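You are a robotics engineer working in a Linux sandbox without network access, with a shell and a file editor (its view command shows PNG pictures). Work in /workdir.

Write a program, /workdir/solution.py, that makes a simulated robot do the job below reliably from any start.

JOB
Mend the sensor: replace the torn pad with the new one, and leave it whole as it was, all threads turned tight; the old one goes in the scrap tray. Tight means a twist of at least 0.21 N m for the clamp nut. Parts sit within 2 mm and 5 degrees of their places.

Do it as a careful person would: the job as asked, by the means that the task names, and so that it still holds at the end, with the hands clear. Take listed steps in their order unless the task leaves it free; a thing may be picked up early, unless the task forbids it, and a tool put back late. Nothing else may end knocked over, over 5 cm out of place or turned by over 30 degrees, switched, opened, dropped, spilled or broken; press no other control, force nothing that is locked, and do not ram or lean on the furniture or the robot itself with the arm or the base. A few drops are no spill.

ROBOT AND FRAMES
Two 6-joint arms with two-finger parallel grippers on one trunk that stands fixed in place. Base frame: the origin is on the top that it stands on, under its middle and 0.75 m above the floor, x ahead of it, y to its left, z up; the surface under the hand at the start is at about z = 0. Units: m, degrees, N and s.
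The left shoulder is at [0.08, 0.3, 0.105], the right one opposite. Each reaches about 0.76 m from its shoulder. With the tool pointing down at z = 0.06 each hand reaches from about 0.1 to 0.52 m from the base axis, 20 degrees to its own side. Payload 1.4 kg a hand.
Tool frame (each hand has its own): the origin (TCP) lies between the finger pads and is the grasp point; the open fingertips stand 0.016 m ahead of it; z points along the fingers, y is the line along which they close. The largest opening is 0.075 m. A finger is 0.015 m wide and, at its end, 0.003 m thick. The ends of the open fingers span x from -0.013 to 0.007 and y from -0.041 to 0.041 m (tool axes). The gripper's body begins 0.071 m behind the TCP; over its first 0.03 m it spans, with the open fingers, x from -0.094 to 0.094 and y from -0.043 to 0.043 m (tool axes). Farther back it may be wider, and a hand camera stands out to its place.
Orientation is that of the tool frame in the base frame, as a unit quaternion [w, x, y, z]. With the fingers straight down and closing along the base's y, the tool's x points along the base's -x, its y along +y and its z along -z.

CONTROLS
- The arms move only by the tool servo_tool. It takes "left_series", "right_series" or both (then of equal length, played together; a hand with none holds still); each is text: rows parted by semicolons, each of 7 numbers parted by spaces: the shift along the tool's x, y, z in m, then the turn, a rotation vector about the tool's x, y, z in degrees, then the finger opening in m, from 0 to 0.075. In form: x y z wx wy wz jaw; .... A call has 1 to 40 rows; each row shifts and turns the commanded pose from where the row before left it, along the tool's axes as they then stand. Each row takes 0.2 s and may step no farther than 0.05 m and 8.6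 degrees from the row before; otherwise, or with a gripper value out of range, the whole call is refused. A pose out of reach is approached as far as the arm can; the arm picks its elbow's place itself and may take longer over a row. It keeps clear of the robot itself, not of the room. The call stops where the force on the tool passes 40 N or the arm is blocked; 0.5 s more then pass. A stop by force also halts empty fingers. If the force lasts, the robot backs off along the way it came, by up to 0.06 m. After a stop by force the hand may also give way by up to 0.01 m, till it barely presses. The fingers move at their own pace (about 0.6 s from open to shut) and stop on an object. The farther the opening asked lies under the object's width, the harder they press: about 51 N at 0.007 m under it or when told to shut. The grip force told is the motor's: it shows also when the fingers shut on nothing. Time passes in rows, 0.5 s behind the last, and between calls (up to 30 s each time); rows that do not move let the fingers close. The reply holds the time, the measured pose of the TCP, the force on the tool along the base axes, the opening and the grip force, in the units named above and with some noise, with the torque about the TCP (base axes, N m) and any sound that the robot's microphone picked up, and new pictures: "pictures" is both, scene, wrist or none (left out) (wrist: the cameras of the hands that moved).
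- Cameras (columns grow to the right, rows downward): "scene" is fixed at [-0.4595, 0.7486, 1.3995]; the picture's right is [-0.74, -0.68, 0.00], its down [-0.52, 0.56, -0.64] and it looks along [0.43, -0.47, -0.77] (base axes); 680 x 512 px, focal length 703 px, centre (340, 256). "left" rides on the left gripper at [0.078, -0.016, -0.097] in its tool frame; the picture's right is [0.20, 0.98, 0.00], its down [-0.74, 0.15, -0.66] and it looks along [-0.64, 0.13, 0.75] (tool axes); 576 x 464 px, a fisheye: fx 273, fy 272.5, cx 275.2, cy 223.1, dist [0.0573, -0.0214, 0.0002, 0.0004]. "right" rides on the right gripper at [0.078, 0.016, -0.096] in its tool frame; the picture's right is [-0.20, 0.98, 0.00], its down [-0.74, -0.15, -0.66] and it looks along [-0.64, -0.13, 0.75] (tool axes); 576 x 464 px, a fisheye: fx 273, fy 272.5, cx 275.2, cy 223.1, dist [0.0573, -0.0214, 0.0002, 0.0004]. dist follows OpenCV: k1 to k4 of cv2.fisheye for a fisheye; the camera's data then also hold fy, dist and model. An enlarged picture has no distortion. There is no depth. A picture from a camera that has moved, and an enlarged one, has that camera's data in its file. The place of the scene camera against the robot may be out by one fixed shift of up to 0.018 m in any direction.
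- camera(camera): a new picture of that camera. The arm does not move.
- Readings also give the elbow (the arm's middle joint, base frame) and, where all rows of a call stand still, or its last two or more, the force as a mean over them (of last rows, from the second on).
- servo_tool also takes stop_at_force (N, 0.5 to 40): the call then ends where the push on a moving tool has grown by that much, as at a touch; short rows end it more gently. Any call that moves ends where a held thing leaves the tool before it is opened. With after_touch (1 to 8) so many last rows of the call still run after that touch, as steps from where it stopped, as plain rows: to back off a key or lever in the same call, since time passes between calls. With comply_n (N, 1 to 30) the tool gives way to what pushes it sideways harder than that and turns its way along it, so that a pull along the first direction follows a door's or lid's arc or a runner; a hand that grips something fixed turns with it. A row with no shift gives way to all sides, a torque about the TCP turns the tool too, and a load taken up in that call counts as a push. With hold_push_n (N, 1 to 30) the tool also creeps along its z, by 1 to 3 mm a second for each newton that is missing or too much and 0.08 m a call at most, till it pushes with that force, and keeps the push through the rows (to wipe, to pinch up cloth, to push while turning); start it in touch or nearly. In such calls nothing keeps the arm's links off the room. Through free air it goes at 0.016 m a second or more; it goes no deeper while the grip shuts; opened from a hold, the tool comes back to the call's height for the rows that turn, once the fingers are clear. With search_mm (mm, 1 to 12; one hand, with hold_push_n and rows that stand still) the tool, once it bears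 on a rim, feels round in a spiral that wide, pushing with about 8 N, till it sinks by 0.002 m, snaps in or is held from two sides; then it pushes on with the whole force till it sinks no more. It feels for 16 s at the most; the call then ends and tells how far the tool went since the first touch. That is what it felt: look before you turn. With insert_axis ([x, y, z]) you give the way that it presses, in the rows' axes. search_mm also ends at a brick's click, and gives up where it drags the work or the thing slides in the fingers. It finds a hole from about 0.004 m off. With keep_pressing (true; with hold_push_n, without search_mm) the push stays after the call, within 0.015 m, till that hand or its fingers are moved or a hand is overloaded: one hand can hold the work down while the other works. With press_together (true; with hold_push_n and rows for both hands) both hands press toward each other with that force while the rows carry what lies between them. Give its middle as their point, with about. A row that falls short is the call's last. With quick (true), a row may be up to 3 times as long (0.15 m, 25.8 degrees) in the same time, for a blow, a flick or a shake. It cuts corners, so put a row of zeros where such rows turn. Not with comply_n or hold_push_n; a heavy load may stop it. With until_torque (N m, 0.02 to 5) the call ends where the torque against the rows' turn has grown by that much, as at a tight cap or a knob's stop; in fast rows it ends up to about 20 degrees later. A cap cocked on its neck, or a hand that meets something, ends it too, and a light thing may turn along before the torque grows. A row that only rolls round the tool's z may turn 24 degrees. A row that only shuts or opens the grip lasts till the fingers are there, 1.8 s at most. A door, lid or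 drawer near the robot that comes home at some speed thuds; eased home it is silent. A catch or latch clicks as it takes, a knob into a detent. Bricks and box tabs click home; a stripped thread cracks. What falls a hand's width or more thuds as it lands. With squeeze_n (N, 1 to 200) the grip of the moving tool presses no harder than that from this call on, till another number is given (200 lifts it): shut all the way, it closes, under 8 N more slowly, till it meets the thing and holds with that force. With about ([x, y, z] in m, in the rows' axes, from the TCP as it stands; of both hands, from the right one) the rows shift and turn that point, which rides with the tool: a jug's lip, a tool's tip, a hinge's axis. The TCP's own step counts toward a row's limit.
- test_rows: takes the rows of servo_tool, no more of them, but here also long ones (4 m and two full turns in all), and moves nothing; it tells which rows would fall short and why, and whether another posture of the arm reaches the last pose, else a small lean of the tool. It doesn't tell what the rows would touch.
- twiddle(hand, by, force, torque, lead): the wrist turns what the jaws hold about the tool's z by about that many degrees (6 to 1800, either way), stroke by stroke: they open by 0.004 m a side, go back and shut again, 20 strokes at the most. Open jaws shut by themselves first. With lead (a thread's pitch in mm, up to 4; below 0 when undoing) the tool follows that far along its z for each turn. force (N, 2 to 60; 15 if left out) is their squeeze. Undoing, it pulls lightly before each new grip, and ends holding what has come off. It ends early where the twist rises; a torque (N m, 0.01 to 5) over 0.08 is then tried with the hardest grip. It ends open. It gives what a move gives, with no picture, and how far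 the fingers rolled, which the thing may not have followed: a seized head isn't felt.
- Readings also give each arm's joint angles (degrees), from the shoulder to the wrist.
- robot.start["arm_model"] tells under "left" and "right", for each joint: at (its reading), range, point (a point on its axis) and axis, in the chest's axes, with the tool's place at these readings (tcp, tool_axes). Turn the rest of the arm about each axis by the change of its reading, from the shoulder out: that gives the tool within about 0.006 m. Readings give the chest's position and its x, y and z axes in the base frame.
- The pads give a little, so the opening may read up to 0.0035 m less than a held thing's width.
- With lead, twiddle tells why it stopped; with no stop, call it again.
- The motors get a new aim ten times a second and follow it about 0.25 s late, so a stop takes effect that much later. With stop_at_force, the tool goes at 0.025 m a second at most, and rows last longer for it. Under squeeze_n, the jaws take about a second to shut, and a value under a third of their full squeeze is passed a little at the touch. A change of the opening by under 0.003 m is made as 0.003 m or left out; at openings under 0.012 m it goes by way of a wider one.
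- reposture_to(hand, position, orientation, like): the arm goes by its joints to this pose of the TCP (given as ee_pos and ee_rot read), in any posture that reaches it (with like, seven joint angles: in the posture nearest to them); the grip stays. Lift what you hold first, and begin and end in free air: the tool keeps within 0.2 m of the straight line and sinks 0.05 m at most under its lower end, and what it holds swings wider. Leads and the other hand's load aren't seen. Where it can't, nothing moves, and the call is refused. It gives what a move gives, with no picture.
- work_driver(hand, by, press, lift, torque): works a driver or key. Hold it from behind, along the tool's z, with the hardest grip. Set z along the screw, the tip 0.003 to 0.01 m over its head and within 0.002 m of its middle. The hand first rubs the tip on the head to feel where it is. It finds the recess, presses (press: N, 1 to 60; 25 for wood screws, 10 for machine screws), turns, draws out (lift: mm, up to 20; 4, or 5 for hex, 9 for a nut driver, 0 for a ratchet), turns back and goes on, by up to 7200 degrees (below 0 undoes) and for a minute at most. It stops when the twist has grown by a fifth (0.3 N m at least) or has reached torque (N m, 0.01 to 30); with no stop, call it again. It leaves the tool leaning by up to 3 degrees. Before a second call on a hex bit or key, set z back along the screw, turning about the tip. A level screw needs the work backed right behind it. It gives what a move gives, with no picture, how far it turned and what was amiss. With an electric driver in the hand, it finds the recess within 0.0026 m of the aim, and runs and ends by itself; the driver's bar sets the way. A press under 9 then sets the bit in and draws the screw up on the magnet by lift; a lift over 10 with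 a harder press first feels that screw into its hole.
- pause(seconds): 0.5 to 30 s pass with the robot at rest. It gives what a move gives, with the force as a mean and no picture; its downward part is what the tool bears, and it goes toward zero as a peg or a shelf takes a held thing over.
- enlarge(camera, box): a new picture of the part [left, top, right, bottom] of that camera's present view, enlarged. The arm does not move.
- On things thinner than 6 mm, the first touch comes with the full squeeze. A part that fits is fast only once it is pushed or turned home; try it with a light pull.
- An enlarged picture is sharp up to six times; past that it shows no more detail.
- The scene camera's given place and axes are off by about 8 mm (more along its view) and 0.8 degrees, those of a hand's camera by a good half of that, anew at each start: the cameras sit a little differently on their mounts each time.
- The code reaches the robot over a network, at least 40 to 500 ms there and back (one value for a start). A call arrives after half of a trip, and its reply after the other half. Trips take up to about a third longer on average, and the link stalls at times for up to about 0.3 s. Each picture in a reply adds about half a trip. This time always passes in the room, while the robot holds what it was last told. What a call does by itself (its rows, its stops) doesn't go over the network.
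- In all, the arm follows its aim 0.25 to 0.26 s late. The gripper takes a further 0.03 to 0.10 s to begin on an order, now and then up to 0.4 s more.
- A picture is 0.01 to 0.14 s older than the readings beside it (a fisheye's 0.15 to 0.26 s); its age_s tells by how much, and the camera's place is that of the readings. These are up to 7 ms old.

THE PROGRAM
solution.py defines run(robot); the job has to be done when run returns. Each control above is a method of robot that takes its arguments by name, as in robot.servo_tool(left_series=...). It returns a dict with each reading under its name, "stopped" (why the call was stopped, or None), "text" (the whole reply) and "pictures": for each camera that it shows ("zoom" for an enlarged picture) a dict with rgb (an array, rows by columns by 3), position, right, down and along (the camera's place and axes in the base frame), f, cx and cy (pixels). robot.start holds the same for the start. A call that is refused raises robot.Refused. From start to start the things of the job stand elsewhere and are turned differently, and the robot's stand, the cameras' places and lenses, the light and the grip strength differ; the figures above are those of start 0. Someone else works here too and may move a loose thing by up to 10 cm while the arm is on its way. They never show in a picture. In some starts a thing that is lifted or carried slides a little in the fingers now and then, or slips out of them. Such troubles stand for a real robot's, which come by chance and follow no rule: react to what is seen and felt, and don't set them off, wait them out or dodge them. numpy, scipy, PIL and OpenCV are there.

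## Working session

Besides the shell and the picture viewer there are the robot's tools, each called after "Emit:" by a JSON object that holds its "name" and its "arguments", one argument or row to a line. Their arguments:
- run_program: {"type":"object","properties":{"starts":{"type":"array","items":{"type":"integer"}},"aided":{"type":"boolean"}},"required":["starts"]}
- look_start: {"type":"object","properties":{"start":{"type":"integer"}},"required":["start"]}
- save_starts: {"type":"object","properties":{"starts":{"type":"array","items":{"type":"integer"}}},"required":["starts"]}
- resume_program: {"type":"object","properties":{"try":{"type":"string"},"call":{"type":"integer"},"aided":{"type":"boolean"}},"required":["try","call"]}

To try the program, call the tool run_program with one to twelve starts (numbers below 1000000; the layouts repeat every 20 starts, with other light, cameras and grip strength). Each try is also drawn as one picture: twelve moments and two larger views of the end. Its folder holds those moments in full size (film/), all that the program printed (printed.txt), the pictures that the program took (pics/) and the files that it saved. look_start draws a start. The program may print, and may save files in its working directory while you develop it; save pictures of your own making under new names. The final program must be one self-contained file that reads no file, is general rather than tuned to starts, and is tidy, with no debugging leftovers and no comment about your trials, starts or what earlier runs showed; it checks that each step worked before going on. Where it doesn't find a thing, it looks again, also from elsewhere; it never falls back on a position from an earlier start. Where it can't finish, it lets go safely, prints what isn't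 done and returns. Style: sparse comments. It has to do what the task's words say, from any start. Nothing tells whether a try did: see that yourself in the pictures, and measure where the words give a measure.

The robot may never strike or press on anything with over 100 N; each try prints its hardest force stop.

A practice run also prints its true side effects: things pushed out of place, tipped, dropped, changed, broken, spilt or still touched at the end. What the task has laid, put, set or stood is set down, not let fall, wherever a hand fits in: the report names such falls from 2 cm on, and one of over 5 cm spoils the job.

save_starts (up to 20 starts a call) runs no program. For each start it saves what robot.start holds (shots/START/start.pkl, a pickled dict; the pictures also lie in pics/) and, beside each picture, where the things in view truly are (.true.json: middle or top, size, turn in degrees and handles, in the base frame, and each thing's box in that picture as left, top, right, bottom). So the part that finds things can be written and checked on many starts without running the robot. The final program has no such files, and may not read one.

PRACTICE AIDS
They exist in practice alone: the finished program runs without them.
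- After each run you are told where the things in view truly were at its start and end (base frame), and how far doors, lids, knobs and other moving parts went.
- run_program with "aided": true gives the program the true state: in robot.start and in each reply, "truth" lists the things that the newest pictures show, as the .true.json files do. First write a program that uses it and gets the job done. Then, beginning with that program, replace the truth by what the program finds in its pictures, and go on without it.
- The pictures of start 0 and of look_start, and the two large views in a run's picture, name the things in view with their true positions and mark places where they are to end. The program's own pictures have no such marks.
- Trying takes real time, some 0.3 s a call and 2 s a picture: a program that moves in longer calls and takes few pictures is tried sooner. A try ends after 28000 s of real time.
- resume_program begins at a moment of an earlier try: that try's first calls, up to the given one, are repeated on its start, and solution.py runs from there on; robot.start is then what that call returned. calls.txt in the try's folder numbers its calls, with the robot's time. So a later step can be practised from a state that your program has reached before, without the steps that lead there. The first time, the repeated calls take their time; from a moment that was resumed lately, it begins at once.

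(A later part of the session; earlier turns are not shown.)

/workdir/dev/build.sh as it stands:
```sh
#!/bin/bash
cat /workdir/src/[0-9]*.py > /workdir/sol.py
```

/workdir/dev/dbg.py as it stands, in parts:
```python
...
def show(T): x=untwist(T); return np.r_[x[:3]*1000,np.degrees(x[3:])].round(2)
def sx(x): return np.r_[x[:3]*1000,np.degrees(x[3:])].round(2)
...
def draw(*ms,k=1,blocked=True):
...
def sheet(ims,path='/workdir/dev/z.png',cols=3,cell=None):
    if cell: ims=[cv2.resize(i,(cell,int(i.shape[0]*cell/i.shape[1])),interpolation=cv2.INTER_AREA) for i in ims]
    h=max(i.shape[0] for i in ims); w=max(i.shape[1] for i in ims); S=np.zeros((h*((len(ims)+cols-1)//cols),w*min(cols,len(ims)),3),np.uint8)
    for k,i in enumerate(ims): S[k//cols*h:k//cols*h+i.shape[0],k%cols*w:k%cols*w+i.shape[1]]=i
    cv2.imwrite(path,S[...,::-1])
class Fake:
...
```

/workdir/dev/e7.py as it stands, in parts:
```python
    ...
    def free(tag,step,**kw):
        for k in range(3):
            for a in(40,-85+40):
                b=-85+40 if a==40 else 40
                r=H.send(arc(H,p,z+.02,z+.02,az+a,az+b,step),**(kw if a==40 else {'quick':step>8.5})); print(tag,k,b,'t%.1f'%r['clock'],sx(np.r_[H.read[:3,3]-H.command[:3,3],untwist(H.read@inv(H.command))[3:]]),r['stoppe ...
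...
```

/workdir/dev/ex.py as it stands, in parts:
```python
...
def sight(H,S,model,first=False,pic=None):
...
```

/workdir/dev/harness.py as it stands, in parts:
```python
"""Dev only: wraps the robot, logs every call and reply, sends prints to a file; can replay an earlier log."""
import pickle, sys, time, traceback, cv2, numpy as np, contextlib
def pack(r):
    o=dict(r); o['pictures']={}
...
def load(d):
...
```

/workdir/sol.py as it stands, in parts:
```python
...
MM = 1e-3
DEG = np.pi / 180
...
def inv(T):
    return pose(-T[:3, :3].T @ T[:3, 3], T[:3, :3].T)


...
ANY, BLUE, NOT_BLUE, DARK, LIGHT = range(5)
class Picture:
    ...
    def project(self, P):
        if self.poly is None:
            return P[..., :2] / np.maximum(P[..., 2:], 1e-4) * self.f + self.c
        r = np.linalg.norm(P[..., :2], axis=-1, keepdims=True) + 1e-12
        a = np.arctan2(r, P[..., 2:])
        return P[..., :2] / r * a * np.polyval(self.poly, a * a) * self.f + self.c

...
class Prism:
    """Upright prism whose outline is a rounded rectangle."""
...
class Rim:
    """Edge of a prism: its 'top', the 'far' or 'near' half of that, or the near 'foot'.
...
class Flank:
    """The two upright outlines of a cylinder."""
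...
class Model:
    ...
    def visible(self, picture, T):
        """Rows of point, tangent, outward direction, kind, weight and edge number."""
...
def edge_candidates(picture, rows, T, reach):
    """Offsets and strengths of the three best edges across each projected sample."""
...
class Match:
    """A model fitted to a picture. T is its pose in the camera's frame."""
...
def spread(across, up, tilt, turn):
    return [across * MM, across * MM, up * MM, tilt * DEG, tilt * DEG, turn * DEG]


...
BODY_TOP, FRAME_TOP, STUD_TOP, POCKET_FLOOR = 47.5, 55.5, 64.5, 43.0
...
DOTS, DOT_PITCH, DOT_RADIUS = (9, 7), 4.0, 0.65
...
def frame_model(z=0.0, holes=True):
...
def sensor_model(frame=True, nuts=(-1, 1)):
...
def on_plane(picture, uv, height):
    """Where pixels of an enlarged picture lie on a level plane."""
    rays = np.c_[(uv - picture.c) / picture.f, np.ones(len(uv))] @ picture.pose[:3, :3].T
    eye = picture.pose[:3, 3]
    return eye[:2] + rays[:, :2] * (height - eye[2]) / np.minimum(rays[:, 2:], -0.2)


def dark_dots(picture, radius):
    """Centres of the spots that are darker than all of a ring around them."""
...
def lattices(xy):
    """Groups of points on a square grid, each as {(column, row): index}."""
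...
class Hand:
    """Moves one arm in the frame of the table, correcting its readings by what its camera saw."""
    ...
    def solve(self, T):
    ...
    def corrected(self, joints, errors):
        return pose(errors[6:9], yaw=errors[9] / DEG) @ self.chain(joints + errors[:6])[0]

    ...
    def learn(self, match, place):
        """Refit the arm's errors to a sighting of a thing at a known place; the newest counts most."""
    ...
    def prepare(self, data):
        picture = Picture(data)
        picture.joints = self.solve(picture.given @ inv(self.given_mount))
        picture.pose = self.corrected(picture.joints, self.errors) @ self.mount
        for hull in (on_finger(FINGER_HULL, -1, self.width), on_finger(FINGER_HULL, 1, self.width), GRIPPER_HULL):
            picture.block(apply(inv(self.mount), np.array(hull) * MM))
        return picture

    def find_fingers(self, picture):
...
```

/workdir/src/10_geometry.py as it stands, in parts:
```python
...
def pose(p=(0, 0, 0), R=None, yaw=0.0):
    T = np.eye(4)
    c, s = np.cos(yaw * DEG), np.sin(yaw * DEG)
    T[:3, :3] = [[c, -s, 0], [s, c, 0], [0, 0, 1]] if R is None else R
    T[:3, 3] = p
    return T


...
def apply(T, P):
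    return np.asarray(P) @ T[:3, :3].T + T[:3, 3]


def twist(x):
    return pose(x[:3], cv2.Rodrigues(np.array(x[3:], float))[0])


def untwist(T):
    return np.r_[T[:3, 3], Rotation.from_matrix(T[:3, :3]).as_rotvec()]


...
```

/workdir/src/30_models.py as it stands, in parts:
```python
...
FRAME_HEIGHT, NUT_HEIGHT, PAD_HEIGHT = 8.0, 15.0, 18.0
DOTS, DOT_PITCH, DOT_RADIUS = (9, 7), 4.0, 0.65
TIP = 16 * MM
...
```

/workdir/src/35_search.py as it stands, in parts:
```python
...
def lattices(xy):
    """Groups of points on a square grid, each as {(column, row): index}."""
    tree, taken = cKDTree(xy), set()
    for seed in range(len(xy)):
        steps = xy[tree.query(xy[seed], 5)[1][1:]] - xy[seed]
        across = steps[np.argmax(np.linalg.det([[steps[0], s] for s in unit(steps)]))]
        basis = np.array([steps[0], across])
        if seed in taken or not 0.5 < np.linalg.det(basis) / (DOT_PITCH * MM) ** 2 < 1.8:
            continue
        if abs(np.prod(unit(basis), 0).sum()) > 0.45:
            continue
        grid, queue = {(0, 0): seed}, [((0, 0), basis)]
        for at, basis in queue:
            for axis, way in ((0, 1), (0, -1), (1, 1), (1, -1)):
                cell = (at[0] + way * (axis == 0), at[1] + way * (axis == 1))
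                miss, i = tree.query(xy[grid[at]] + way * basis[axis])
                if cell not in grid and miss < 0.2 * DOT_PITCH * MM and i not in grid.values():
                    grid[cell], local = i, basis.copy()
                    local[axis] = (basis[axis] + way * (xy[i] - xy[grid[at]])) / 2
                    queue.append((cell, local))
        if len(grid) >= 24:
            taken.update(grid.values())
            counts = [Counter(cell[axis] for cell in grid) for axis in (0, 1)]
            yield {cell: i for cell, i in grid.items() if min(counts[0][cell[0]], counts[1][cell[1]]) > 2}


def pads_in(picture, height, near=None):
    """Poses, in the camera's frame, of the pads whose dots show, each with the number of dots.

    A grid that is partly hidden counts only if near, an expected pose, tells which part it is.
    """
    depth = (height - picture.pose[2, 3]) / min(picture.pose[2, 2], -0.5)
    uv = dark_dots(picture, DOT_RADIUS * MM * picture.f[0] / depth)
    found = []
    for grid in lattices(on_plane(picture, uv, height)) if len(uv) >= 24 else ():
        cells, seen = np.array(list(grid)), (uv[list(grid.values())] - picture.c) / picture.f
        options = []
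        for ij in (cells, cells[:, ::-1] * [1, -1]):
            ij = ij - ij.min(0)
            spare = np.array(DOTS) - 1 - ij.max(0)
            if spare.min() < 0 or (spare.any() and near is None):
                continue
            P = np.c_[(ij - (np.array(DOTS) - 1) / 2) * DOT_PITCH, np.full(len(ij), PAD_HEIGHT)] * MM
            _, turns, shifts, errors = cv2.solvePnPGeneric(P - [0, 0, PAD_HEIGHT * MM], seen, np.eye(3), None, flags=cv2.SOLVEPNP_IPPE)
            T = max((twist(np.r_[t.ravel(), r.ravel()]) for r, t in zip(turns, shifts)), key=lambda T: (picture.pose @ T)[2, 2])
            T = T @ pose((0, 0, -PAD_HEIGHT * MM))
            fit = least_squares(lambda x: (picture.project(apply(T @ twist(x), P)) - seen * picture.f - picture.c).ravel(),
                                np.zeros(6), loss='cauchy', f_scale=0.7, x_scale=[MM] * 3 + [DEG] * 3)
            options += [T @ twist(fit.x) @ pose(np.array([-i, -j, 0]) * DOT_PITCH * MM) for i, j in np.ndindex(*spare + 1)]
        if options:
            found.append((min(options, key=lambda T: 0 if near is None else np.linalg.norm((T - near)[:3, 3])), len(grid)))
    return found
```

View /workdir/dev/z.png

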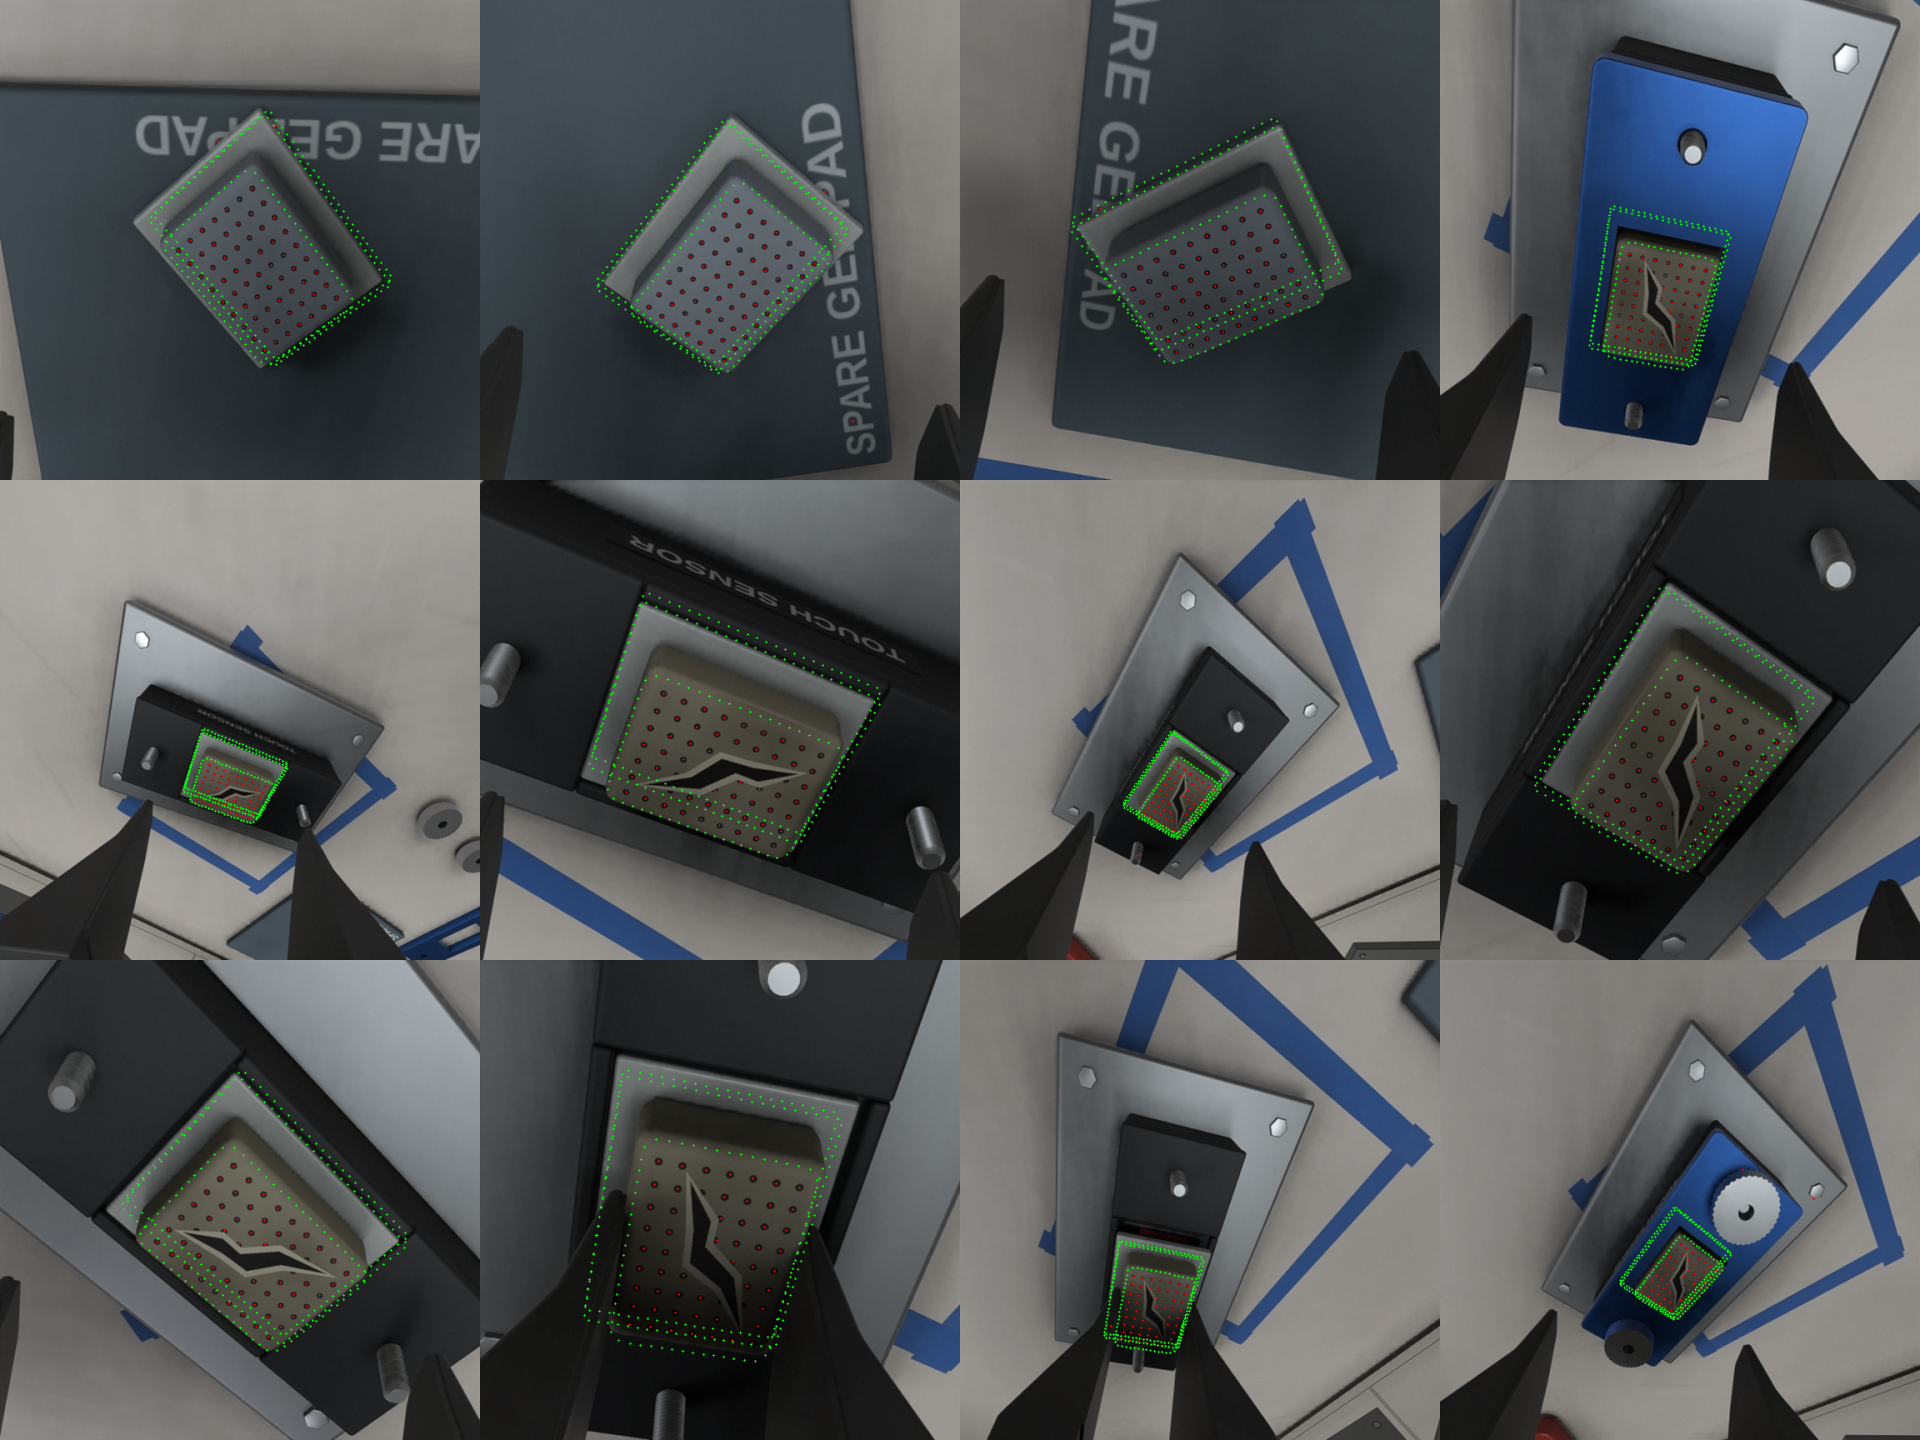

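```bash
cd /workdir; cat > dev/t_pad2.py <<'E'
import sys,time; sys.path[:0]=['/workdir/dev','/workdir']
from dbg import *; import harness
L=harness.load('/workdir/runs/012_start1'); S=pose([.265,.044,0],yaw=-73)
def grid(pic,h):
    depth = (h - pic.pose[2, 3]) / min(pic.pose[2, 2], -0.5)
    uv=dark_dots(pic,DOT_RADIUS*MM*pic.f[0]/depth)
    g=max(lattices(on_plane(pic,uv,h)),key=len); ij=np.array(list(g)); 
    if np.ptp(ij[:,0])<np.ptp(ij[:,1]): ij=ij[:,::-1]*[1,-1]
    return ij-ij.min(0)-[4,3],uv[list(g.values())]
for n in [i for i,(k,_,r) in enumerate(L) if k=='enlarge' and (i==4 or 11<i<20 or 78<i<86 or 144<i<148)]:
    pic=Picture(L[n][2]['pictures']['zoom']); T=inv(pic.pose)@S; M=sensor_model(nuts=() if n>140 else (1,) if n>70 else (-1,1))
    ms=[Match(pic,frame_model(BODY_TOP,False),T@pose((dx*MM,dy*MM,0)),spread(20,20,2,2),(24,12,6)) for dx in(-15,0,15) for dy in(-15,0,15)]
    m=max((Match(pic,M,m.T,spread(20,20,5,5),(16,8,4,2)) for m in ms),key=lambda m:m.quality)
    try: ij,uv=grid(pic,.061)
    except Exception as e: continue
    pic.pose=inv(m.T); xy=on_plane(pic,uv,.061)*1000
    A=np.linalg.lstsq(np.c_[ij,ij[:,0]*0+1],xy,rcond=None); print(n,'%.2f'%m.quality,len(ij),A[0].ravel().round(3),np.sqrt(A[1]/len(ij)))
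for n in(6,8,10,176,179,182,192):
    pic=Picture(L[n][2]['pictures']['zoom']); ij,uv=grid(pic,.026 if n<20 else .061)
    for ratio in (.86,.88,.9,.92,.94,.96,.98,1):
        P=np.c_[ij*[1,ratio],0*ij[:,0]]*4e-3
        ok,r,t=cv2.solvePnP(P,(uv-pic.c)/pic.f,np.eye(3),None,flags=cv2.SOLVEPNP_IPPE); r,t=cv2.solvePnPRefineLM(P,(uv-pic.c)/pic.f,np.eye(3),None,r,t)
        print('%.2f'%np.median(np.linalg.norm(pic.project(apply(twist(np.r_[t.ravel(),r.ravel()]),P))-uv,axis=1)),end=' ')
    print(n)
E
python3 dev/t_pad2.py
```

```text
4 0.96 53 [ 4.01 -0.    0.01  3.71  0.12  0.14] [0.06 0.11]
13 0.93 54 [-4.01  0.01 -0.01 -3.71 -0.08  0.07] [0.06 0.12]
15 0.74 41 [-4.02 -0.01 -0.02 -3.69  0.24  0.18] [0.07 0.1 ]
17 0.97 52 [ 4.01 -0.01 -0.01  3.7   0.05 -0.09] [0.07 0.08]
82 0.94 56 [ 4.01 -0.   -0.    3.7   0.15  0.07] [0.08 0.13]
84 0.96 51 [ 4.02  0.   -0.    3.71 -0.17 -0.16] [0.05 0.12]
146 0.91 53 [ 4.06  0.01  0.    3.72 -0.89  0.04] [0.04 0.08]
147 0.85 54 [ 4.06  0.01 -0.    3.72 -0.92  0.06] [0.05 0.09]
0.37 0.26 0.14 0.07 0.12 0.20 0.30 0.37 6
0.40 0.27 0.15 0.06 0.11 0.20 0.29 0.37 8
0.34 0.24 0.14 0.06 0.11 0.21 0.27 0.36 10
0.45 0.31 0.21 0.14 0.21 0.25 0.34 0.44 176
0.50 0.36 0.23 0.14 0.18 0.30 0.42 0.54 179
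0.48 0.32 0.19 0.14 0.18 0.27 0.40 0.51 182
0.47 0.29 0.23 0.24 0.41 0.59 0.75 0.92 192
```

```bash
cd /workdir; python3 - <<'E'
p='/workdir/src/30_models.py'; s=open(p).read()
s=s.replace("DOTS, DOT_PITCH, DOT_RADIUS = (9, 7), 4.0, 0.65","DOTS, DOT_PITCH, DOT_RADIUS = np.array([9, 7]), np.array([4.0, 3.71]), 0.6")
open(p,'w').write(s)
p='/workdir/src/35_search.py'; s=open(p).read()
s=s.replace("np.linalg.det(basis) / (DOT_PITCH * MM) ** 2","np.linalg.det(basis) / np.prod(DOT_PITCH * MM)").replace("miss < 0.2 * DOT_PITCH * MM","miss < 0.8 * MM").replace("np.array(DOTS)","DOTS")
s=s.replace("pose(np.array([-i, -j, 0]) * DOT_PITCH * MM) for i, j in np.ndindex(*spare + 1)","pose((*-DOT_PITCH * MM * hidden, 0)) for hidden in np.ndindex(*spare + 1)")
open(p,'w').write(s)
E
dev/build.sh; python3 dev/t_pad.py; cat > dev/bund2.py <<'E'
import sys,time; sys.path[:0]=['/workdir/dev','/workdir']
from dbg import *; import harness
L=harness.load('/workdir/runs/012_start1'); S=pose([.266,.044,0],yaw=-73)
# name: [length,width,radius,bottom,top], places, part, kind, free(sigma of l,w,z,sx,sy)
D={'platefar':([159.5,109.6,2,0,14.8],[(0,0)],'far',DARK,(.5,.5,.5,0,0),3),
   'platenear':([159.5,109.6,2,0,14.8],[(0,0)],'near',LIGHT,(2,2,2,0,0),3),
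   'bolt':([8,8,4,15,17],[(68,42),(-68,42),(68,-42),(-68,-42)],'top',ANY,(2,0,2,2,2),1),
   'bodyfar':([119,47.4,1.5,15,47.5],[(0,0)],'far',DARK,(2,2,1,0,0),2),
   'bodynear':([119,47.4,1.5,15,47.5],[(0,0)],'near',ANY,(2,2,1,0,0),2),
   'bodyfoot':([119,47.4,1.5,15,47.5],[(0,0)],'foot',DARK,(2,2,1,0,0),2),
   'studtop':([4.4,4.4,2.2,47.5,64.5],[(46,0),(-46,0)],'top',ANY,(1,0,.01,.01,0),.7),
   'studflank':([6,6,3,47.5,63],[(46,0),(-46,0)],'flank',ANY,(1,0,0,.01,0),1),
   'lens':([13,13,6.5,42,43],[(0,0)],'top',LIGHT,(2,0,2,0,0),1),
   'framefar':([119.9,53.8,3,47.5,55.5],[(0,0)],'far',BLUE,(.1,.1,.1,0,0),2),
   'framefoot':([119.9,53.8,3,47.5,55.5],[(0,0)],'foot',BLUE,(.3,.3,.3,0,0),2),
   'hole':([7.4,7.4,3.7,47.5,55.5],[(46,0),(-46,0)],'top',NOT_BLUE,(1,0,.01,.01,0),1),
   'nut':([27.6,27.6,13.8,55.5,70.5],[(46,0),(-46,0)],'top',ANY,(.5,0,.01,.01,0),1.5)}
base=['platefar','platenear','bolt']; bare=base+['bodyfar','bodynear','bodyfoot','studtop','studflank']; fr=base+['framefar','framefoot','bodyfoot']
views=[(n,fr+['nut']) for n in(4,13,15,17)]+[(n,fr+['studtop','hole']) for n in(146,147)]+[(n,bare) for n in(175,176,178,179,181,182)]+[(n,bare+['lens']) for n in(204,205,207,208,210,211)]
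def model(names):
    E,tags,sol=[],[],[]
    for nm in names:
        d,pl,part,kind,sg,step=D[nm]
        for at in pl:
            p=Prism(*d,at); E.append(Flank(p,kind,step=step) if part=='flank' else Rim(p,part,kind,step=step)); tags.append((nm,at))
            if nm in('bodyfoot','framefar','nut','studflank'): sol.append(p)
    m=Model(E,sol); return m,tags
pics={n:Picture(L[n][2]['pictures']['zoom']) for n,_ in views}; Ts={}
H=Hand(Fake(L[0][2]),'left')
for n,names in views:
    pic=pics[n]; H.width=[r for k,_,r in L[:n] if 'left_width' in r][-1]['left_width']
    if n==4: H.mount=inv(H.find_fingers(H.prepare(L[2][2]['pictures']['zoom'])).T) if not setattr(H,'width',.075) else 0
    pic=pics[n]=H.prepare(L[n][2]['pictures']['zoom']); M=model([x for x in names if x!='platenear'])[0]
    m=max((Match(pic,M,inv(pic.pose)@S@pose((dx*MM,dy*MM,0)),spread(10,10,3,3),(20,10,6,3,2)) for dx in((-10,0,10) if n==4 else (-3,0,3)) for dy in((-10,0,10) if n==4 else (-3,0,3))),key=lambda m:m.quality)
    Ts[n]=m.T; H.learn(m,S)
keys=list(D)
for it in range(6):
    J,r,W=[],[],[]; nv=len(views); npar=6*nv+5*len(keys); ims=[]; stat={k:[] for k in keys}
    for v,(n,names) in enumerate(views):
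        M,tags=model(names); pic=pics[n]; T=Ts[n]; rows=M.visible(pic,T); reach=6 if it<3 else 3
        uv,nn,off,stg=edge_candidates(pic,rows,T,reach); k=(stg/(1+(off/reach*2)**2)).argmax(1); e=np.arange(len(rows)); off,stg=off[e,k],stg[e,k]
        P=rows[:,:3]; sh=np.array([((pic.project(apply(T,P+d))-uv)*nn).sum(1) for d in np.eye(3)*1e-5]).T/1e-5*MM
        j=np.zeros((len(rows),npar)); j[:,6*v:6*v+3]=sh; j[:,6*v+3:6*v+6]=np.cross(P/MM,sh)*DEG
        for i,row in enumerate(rows):
            nm,at=tags[int(row[11])]; c=6*nv+5*keys.index(nm); o=row[6:9]; rnd=D[nm][0][0]==D[nm][0][1]
            j[i,c]=(sh[i]@o if rnd else sh[i,0]*o[0])/2; j[i,c+1]=0 if rnd else sh[i,1]*o[1]/2; j[i,c+2]=sh[i,2]; j[i,c+3]=sh[i,0]*np.sign(at[0]); j[i,c+4]=sh[i,1]*np.sign(at[1])
            stat[nm].append(abs(off[i])<1.2 and stg[i]>0)
        w=(stg>0)/(1+(off/(reach/3))**2)**2; J.append(j); r.append(off); W.append(w)
        if it==5:
            class m: picture=pic; good=(abs(off)<1.2)&(stg>0); quality=good.mean()
            m.T=T; m.rows=rows; ims.append(draw(m))
    J,r,W=np.vstack(J),np.concatenate(r),np.concatenate(W); pr=np.r_[[1e-3]*(6*nv),[1/max(s,1e-3)**2 for k in keys for s in D[k][4]]]
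    x=np.linalg.solve(J.T@(J*W[:,None])+np.diag(pr),J.T@(W*r))
    for v,(n,_) in enumerate(views): Ts[n]=Ts[n]@twist(x[6*v:6*v+6]*np.repeat([MM,DEG],3))
    for i,k in enumerate(keys):
        d=D[k][0]; dl,dw,dz,sx_,sy_=x[6*nv+5*i:6*nv+5*i+5]
        if d[0]==d[1]: d[0]+=dl; d[1]=d[0]; d[2]=d[0]/2
        else: d[0]+=dl; d[1]+=dw
        d[3 if D[k][2]=='foot' else 4]+=dz; D[k][1][:]=[(a+np.sign(a)*sx_,b+np.sign(b)*sy_) for a,b in D[k][1]]
for k in keys: print(k,np.round(D[k][0],2),np.round(D[k][1][0],2),'good %.2f of %d'%(np.mean(stat[k]),len(stat[k])))
sheet([ims[i] for i in(0,5,6,7,8,9,12,13,14,15,16,17)],cols=4,cell=480)
E
python3 dev/bund2.py
```

```text
6 63 [336.99 247.18  -2.27   2.7    1.43  37.29] 0.05
8 63 [337.65 249.61  -3.24   1.65   1.62  38.01] 0.05
10 63 [335.59 241.74  -1.69   2.03   1.7   36.32] 0.05
147 54 [269.74  44.73  35.35   0.49   1.51 -75.37] 0.04
175 52 [272.24  51.93  34.78   3.45  -0.4  105.3 ] 0.04
176 55 [272.38  51.69  34.16   3.35  -0.37 105.09] 0.04
178 53 [270.83  46.22  35.41   0.26   1.94 -75.84] 0.04
179 56 [270.71  45.82  35.55   2.06  -0.31 104.35] 0.04
182 55 [266.1   46.96  35.44   0.66   0.97 -75.55] 0.04
192 54 [271.29  42.26  33.31  -1.08   0.23 -75.32] 0.05
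194 52 [271.14  41.95  49.02  -1.12   0.32 -75.42] 0.04
4 53 [271.94  47.64  35.62   0.47   2.01 -75.25] 0.04
platefar [159.65 109.73   2.     0.    13.82] [0. 0.] good 0.89 of 1708
platenear [157.05 107.36   2.     0.    15.  ] [0. 0.] good 0.91 of 452
bolt [ 6.33  6.33  3.16 15.   16.33] [67.98 42.01] good 0.91 of 755
bodyfar [119.82  47.75   1.5   15.    46.93] [0. 0.] good nan of 0
bodynear [118.7   47.21   1.5   15.    46.88] [0. 0.] good nan of 0
bodyfoot [119.83  47.97   1.5   16.68  47.5 ] [0. 0.] good 0.93 of 1025
studtop [ 4.04  4.04  2.02 47.5  64.51] [46.  0.] good 0.90 of 396
studflank [ 6.06  6.06  3.03 47.5  63.  ] [46.01  0.  ] good 0.98 of 612
lens [13.  13.   6.5 42.  43. ] [0. 0.] good nan of 0
framefar [119.94  53.92   3.    47.5   55.01] [0. 0.] good 0.99 of 557
framefoot [119.9  53.8   3.   47.5  55.5] [0. 0.] good nan of 0
hole [ 7.36  7.36  3.68 47.5  55.5 ] [46.  0.] good 0.76 of 80
nut [27.56 27.56 13.78 55.5  70.49] [45.99  0.  ] good 0.97 of 392
numpy/_core/fromnumeric.py:3860: RuntimeWarning: Mean of empty slice.
  return _methods._mean(a, axis=axis, dtype=dtype,
numpy/_core/_methods.py:144: RuntimeWarning: invalid value encountered in scalar divide
  ret = ret.dtype.type(ret / rcount)
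```

View /workdir/dev/z.png

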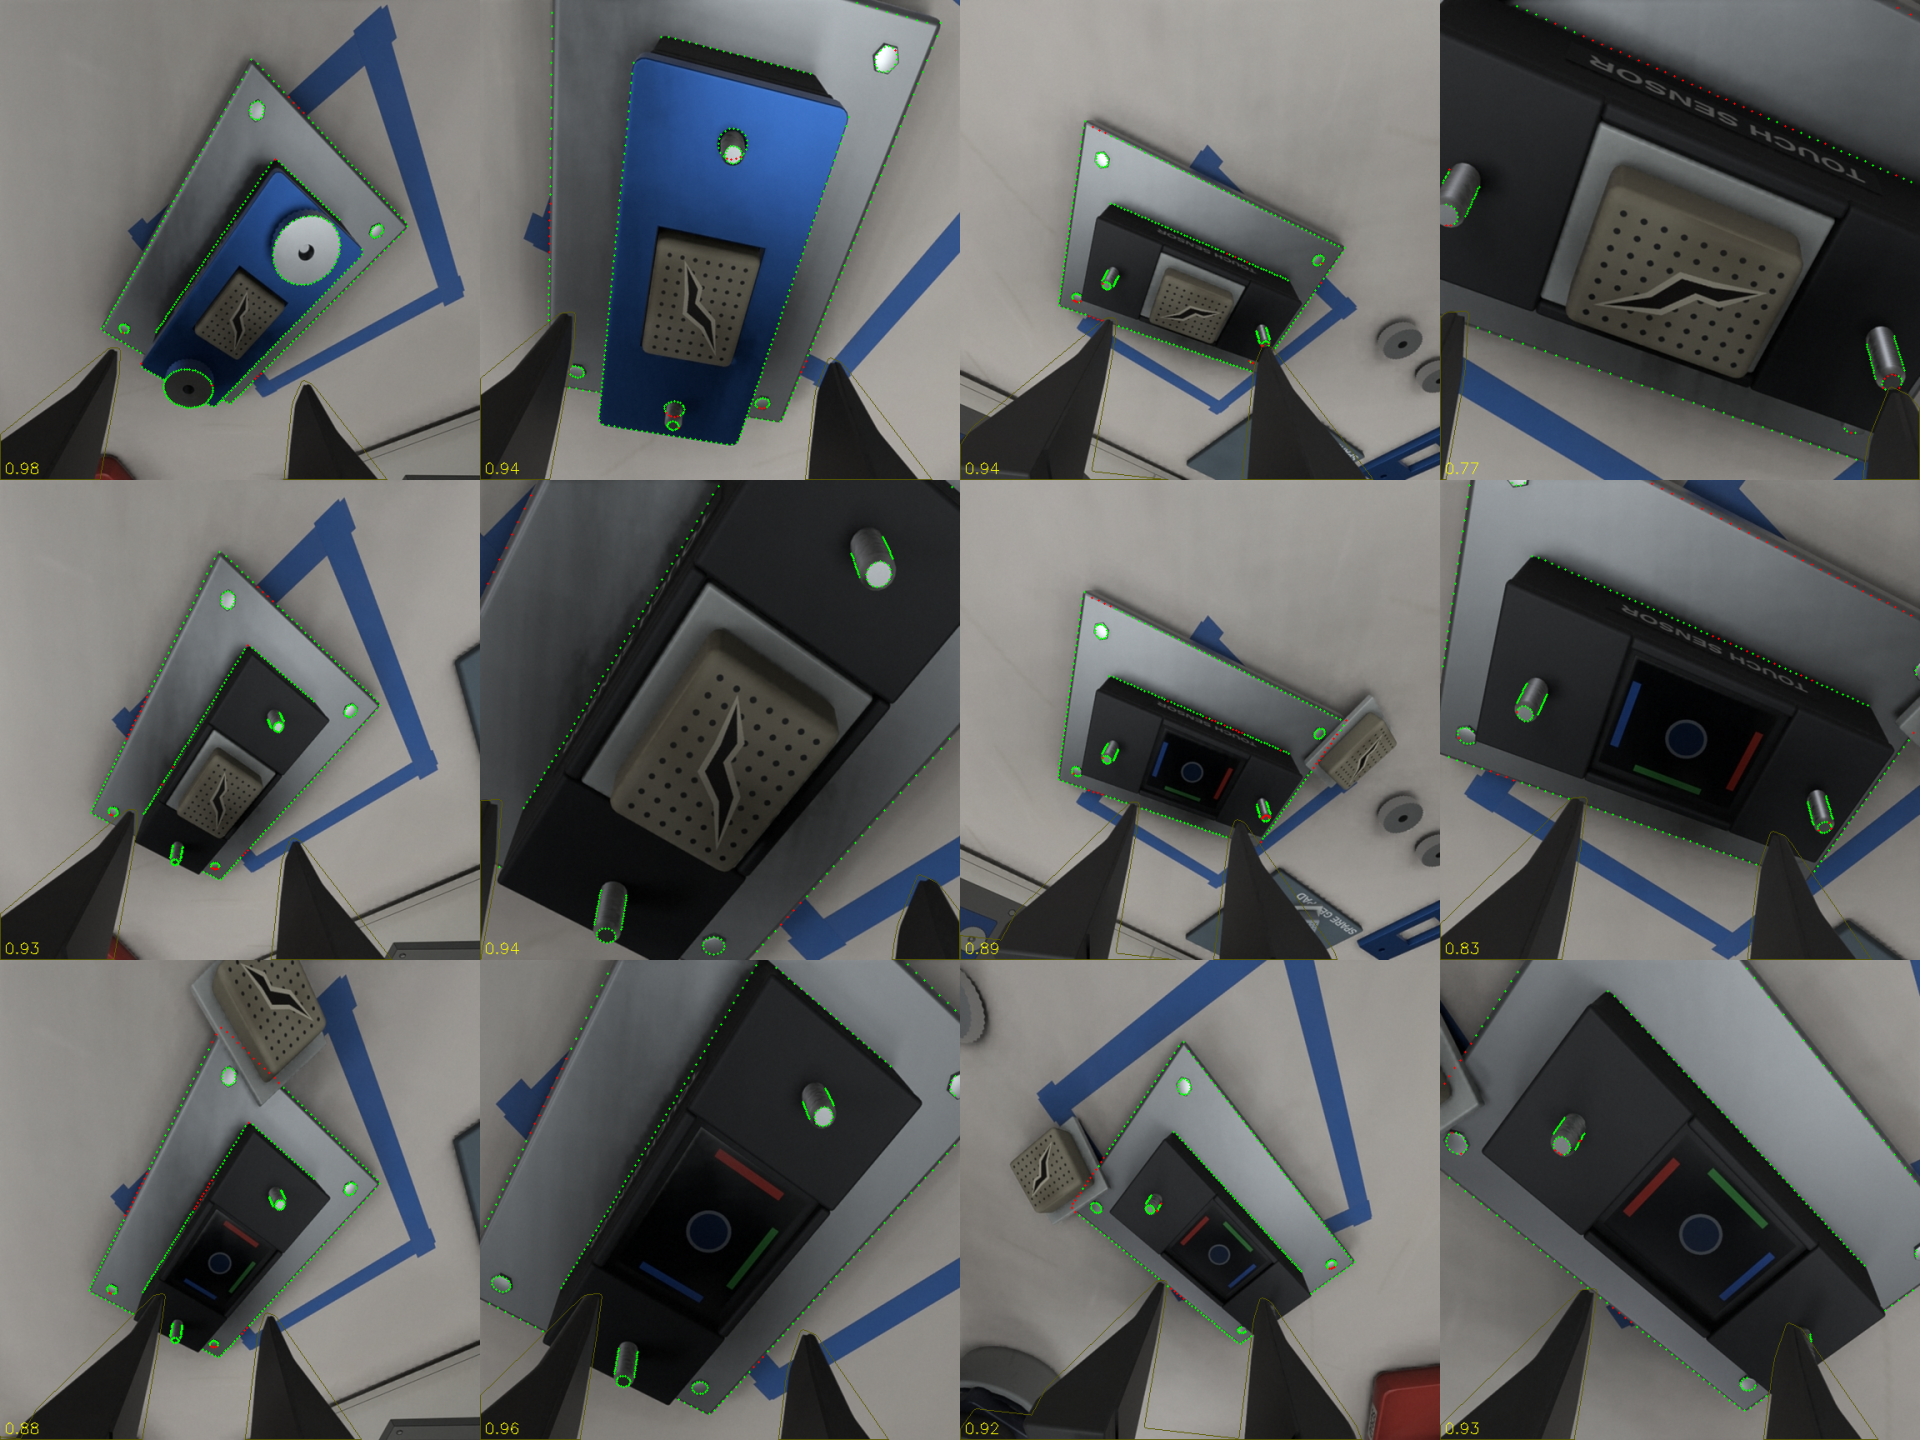

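```bash
cd /workdir; python3 - <<'E'
p='/workdir/dev/bund2.py'; s=open(p).read()
s=s.replace("sol.append(p)","sol.append(Prism(d[0]-2.5,d[1]-2.5,max(d[2]-1.25,0),d[3]+1,d[4]-1.5,at) if nm in('bodyfoot','framefar') else p)")
s=s.replace("sol=[],[],[]","sol=[],[],[]").replace("m=Model(E,sol); return","m=Model(E,sol+([Prism(40,30,3,47,61)] if 'lens' not in names else []));\n    if 'lens' in names: E[-1].prism=[q for q in sol if q.half[0]>.05][0]\n    return")
s=s.replace("[159.5,109.6,2,0,14.8],[(0,0)],'near'","[157,107.4,2,0,15],[(0,0)],'near'").replace("[159.5,109.6,2,0,14.8],[(0,0)],'far'","[159.7,109.7,2,0,13.9],[(0,0)],'far'").replace("[8,8,4,15,17]","[6.4,6.4,3.2,15,16.4]").replace("[119,47.4,1.5,15,47.5],[(0,0)],'foot'","[119.8,48,1.5,16.6,47.5],[(0,0)],'foot'").replace("[119,47.4,1.5,15,47.5],[(0,0)],'far'","[119.8,47.8,1.5,16.6,47],[(0,0)],'far'")
s+='''
pickle.dump((H.mount,[(n,pics[n].joints,Ts[n]) for n,_ in views]),open('/workdir/dev/sight.pkl','wb'))
'''
open(p,'w').write('import pickle\n'+s)
E
python3 dev/bund2.py; cat > dev/kin2.py <<'E'
import sys,pickle; sys.path[:0]=['/workdir/dev','/workdir']
from dbg import *; import harness
L=harness.load('/workdir/runs/012_start1'); S=pose([.266,.044,0],yaw=-73); H=Hand(Fake(L[0][2]),'left')
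mount,V=pickle.load(open('/workdir/dev/sight.pkl','rb')); print(show(inv(H.given_mount)@mount))
for free in(0,1):
    prior=np.r_[[2.5*DEG]*6,10*MM,10*MM,2*MM,1.5*DEG,[1.5*MM if free else 1e-7]*3,[.5*DEG if free else 1e-7]*3]
    def res(e): return np.array([untwist(inv(S@inv(T)@inv(mount@twist(e[10:])))@H.corrected(j,e[:10])) for n,j,T in V])
    e=least_squares(lambda e:np.r_[(res(e)/np.repeat([MM,.3*DEG],3)).ravel(),e/prior],np.zeros(16),x_scale=prior).x
    print(np.degrees(e[:6]),e[6:9]*1000,np.degrees(e[9]),sx(e[10:]))
    for (n,j,T),r in zip(V,res(e)): print(n,np.degrees(j).round(0),sx(r))
E
python3 dev/kin2.py
```

```text
platefar [159.6  109.68   2.     0.    13.95] [0. 0.] good 0.86 of 1767
platenear [157.05 107.33   2.     0.    15.25] [0. 0.] good 0.97 of 452
bolt [ 6.31  6.31  3.16 15.   16.42] [67.97 42.  ] good 0.88 of 814
bodyfar [120.02  47.93   1.5   16.6   46.68] [0. 0.] good 0.99 of 947
bodynear [118.58  46.89   1.5   15.    46.29] [0. 0.] good 0.94 of 726
bodyfoot [119.77  47.88   1.5   16.59  47.5 ] [0. 0.] good 0.90 of 1084
studtop [ 4.05  4.05  2.03 47.5  64.51] [46.01  0.  ] good 0.91 of 397
studflank [ 6.06  6.06  3.03 47.5  63.  ] [46.02  0.  ] good 0.98 of 611
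lens [12.88 12.88  6.44 42.   26.96] [0. 0.] good 0.20 of 240
framefar [119.91  53.91   3.    47.5   55.03] [0. 0.] good 0.99 of 557
framefoot [119.83  53.83   3.    47.44  55.5 ] [0. 0.] good 0.97 of 344
hole [ 7.38  7.38  3.69 47.5  55.51] [46.  0.] good 0.78 of 80
nut [27.55 27.55 13.77 55.5  70.49] [45.98  0.  ] good 0.97 of 392
[  3.02   2.8  -11.05   0.13   0.1   -0.1 ]
[ 0.49  0.46  0.03 -2.69 -0.16  1.94] [-7.53  2.23  1.51] 0.7646689543578409 [-0.  0.  0. -0. -0. -0.]
4 [51. 22. 77. 80. 90.  1.] [ 0.87  0.78 -0.05 -0.21  0.08 -0.17]
13 [ 38.   2. 107.  74.  90. 103.] [ 1.71 -1.02  0.42 -0.34 -0.08 -1.3 ]
15 [47. 15. 92. 75. 90. -2.] [ 0.75 -0.84  0.42 -0.14  0.1   0.14]
17 [  55.    1.  108.   74.   90. -110.] [ 2.05  1.33 -0.99 -0.51 -0.11  0.13]
146 [ 53.  23.  82.  76.  90. -22.] [ 1.14  0.07 -0.04 -0.01  0.09  0.28]
147 [ 53.  23.  82.  76.  90. -22.] [ 0.59 -0.06  0.16 -0.08 -0.08  0.02]
175 [43. 17. 88. 77. 90. 69.] [-0.44 -0.42  0.28 -0.38  0.18 -0.59]
176 [43. 17. 88. 77. 90. 70.] [-0.56 -0.76  0.67 -0.4   0.31 -0.42]
178 [51. 24. 78. 80. 90. -2.] [ 0.93  0.    0.31 -0.1   0.11  0.36]
179 [51. 25. 78. 80. 90. -2.] [ 0.66 -0.35  0.23 -0.12  0.08  0.12]
181 [ 58.  17.  89.  78.  90. -75.] [ 0.69  0.9  -0.8  -0.58 -0.2   0.68]
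182 [ 58.  17.  89.  78.  90. -75.] [ 0.46  0.42 -0.48 -0.74 -0.09  0.27]
204 [44. 17. 88. 77. 91. 70.] [ 1.56  0.08  0.51 -0.56  0.41 -0.92]
205 [44. 17. 88. 78. 91. 70.] [ 1.09 -0.11  0.57 -0.39  0.38 -0.32]
207 [51. 24. 78. 80. 91. -2.] [ 1.2  -0.07  0.27  0.03  0.06  0.64]
208 [51. 24. 78. 80. 91. -2.] [ 1.06 -0.39  0.45 -0.02  0.07  0.17]
210 [ 58.  17.  88.  78.  91. -74.] [ 0.22  1.02 -1.04 -0.56 -0.37  0.64]
211 [ 58.  17.  88.  78.  91. -75.] [ 0.04  0.44 -0.73 -0.59 -0.23  0.23]
[ 0.36 -0.1   0.48 -2.54  0.07  1.74] [-7.21  0.09  0.24] 0.7230194173430025 [ 0.07  0.82  0.76  0.02 -0.26 -0.37]
4 [51. 22. 77. 80. 90.  1.] [ 0.21  0.81 -0.24 -0.02  0.04 -0.17]
13 [ 38.   2. 107.  74.  90. 103.] [ 0.65 -0.29  1.29  0.11 -0.38 -1.3 ]
15 [47. 15. 92. 75. 90. -2.] [ 0.22 -1.04  0.52  0.07  0.07  0.14]
17 [  55.    1.  108.   74.   90. -110.] [ 0.9   0.46 -0.39  0.02  0.02  0.13]
146 [ 53.  23.  82.  76.  90. -22.] [ 0.49 -0.05 -0.33  0.21  0.13  0.28]
147 [ 53.  23.  82.  76.  90. -22.] [-0.07 -0.2  -0.14  0.15 -0.04  0.02]
175 [43. 17. 88. 77. 90. 69.] [-1.33  0.01  0.47 -0.06 -0.09 -0.58]
176 [43. 17. 88. 77. 90. 70.] [-1.44 -0.34  0.86 -0.08  0.03 -0.41]
178 [51. 24. 78. 80. 90. -2.] [ 0.24 -0.02  0.01  0.1   0.07  0.37]
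179 [51. 25. 78. 80. 90. -2.] [-0.03 -0.37 -0.08  0.08  0.05  0.12]
181 [ 58.  17.  89.  78.  90. -75.] [ 0.06  0.33 -0.9  -0.18 -0.04  0.68]
182 [ 58.  17.  89.  78.  90. -75.] [-0.18 -0.16 -0.59 -0.34  0.07  0.27]
204 [44. 17. 88. 77. 91. 70.] [ 0.67  0.5   0.69 -0.23  0.14 -0.91]
205 [44. 17. 88. 78. 91. 70.] [ 0.19  0.32  0.75 -0.07  0.1  -0.31]
207 [51. 24. 78. 80. 91. -2.] [ 0.49 -0.06 -0.04  0.23  0.02  0.65]
208 [51. 24. 78. 80. 91. -2.] [ 0.36 -0.39  0.14  0.19  0.04  0.18]
210 [ 58.  17.  88.  78.  91. -74.] [-0.39  0.47 -1.18 -0.17 -0.21  0.65]
211 [ 58.  17.  88.  78.  91. -75.] [-0.57 -0.11 -0.87 -0.19 -0.07  0.23]
```

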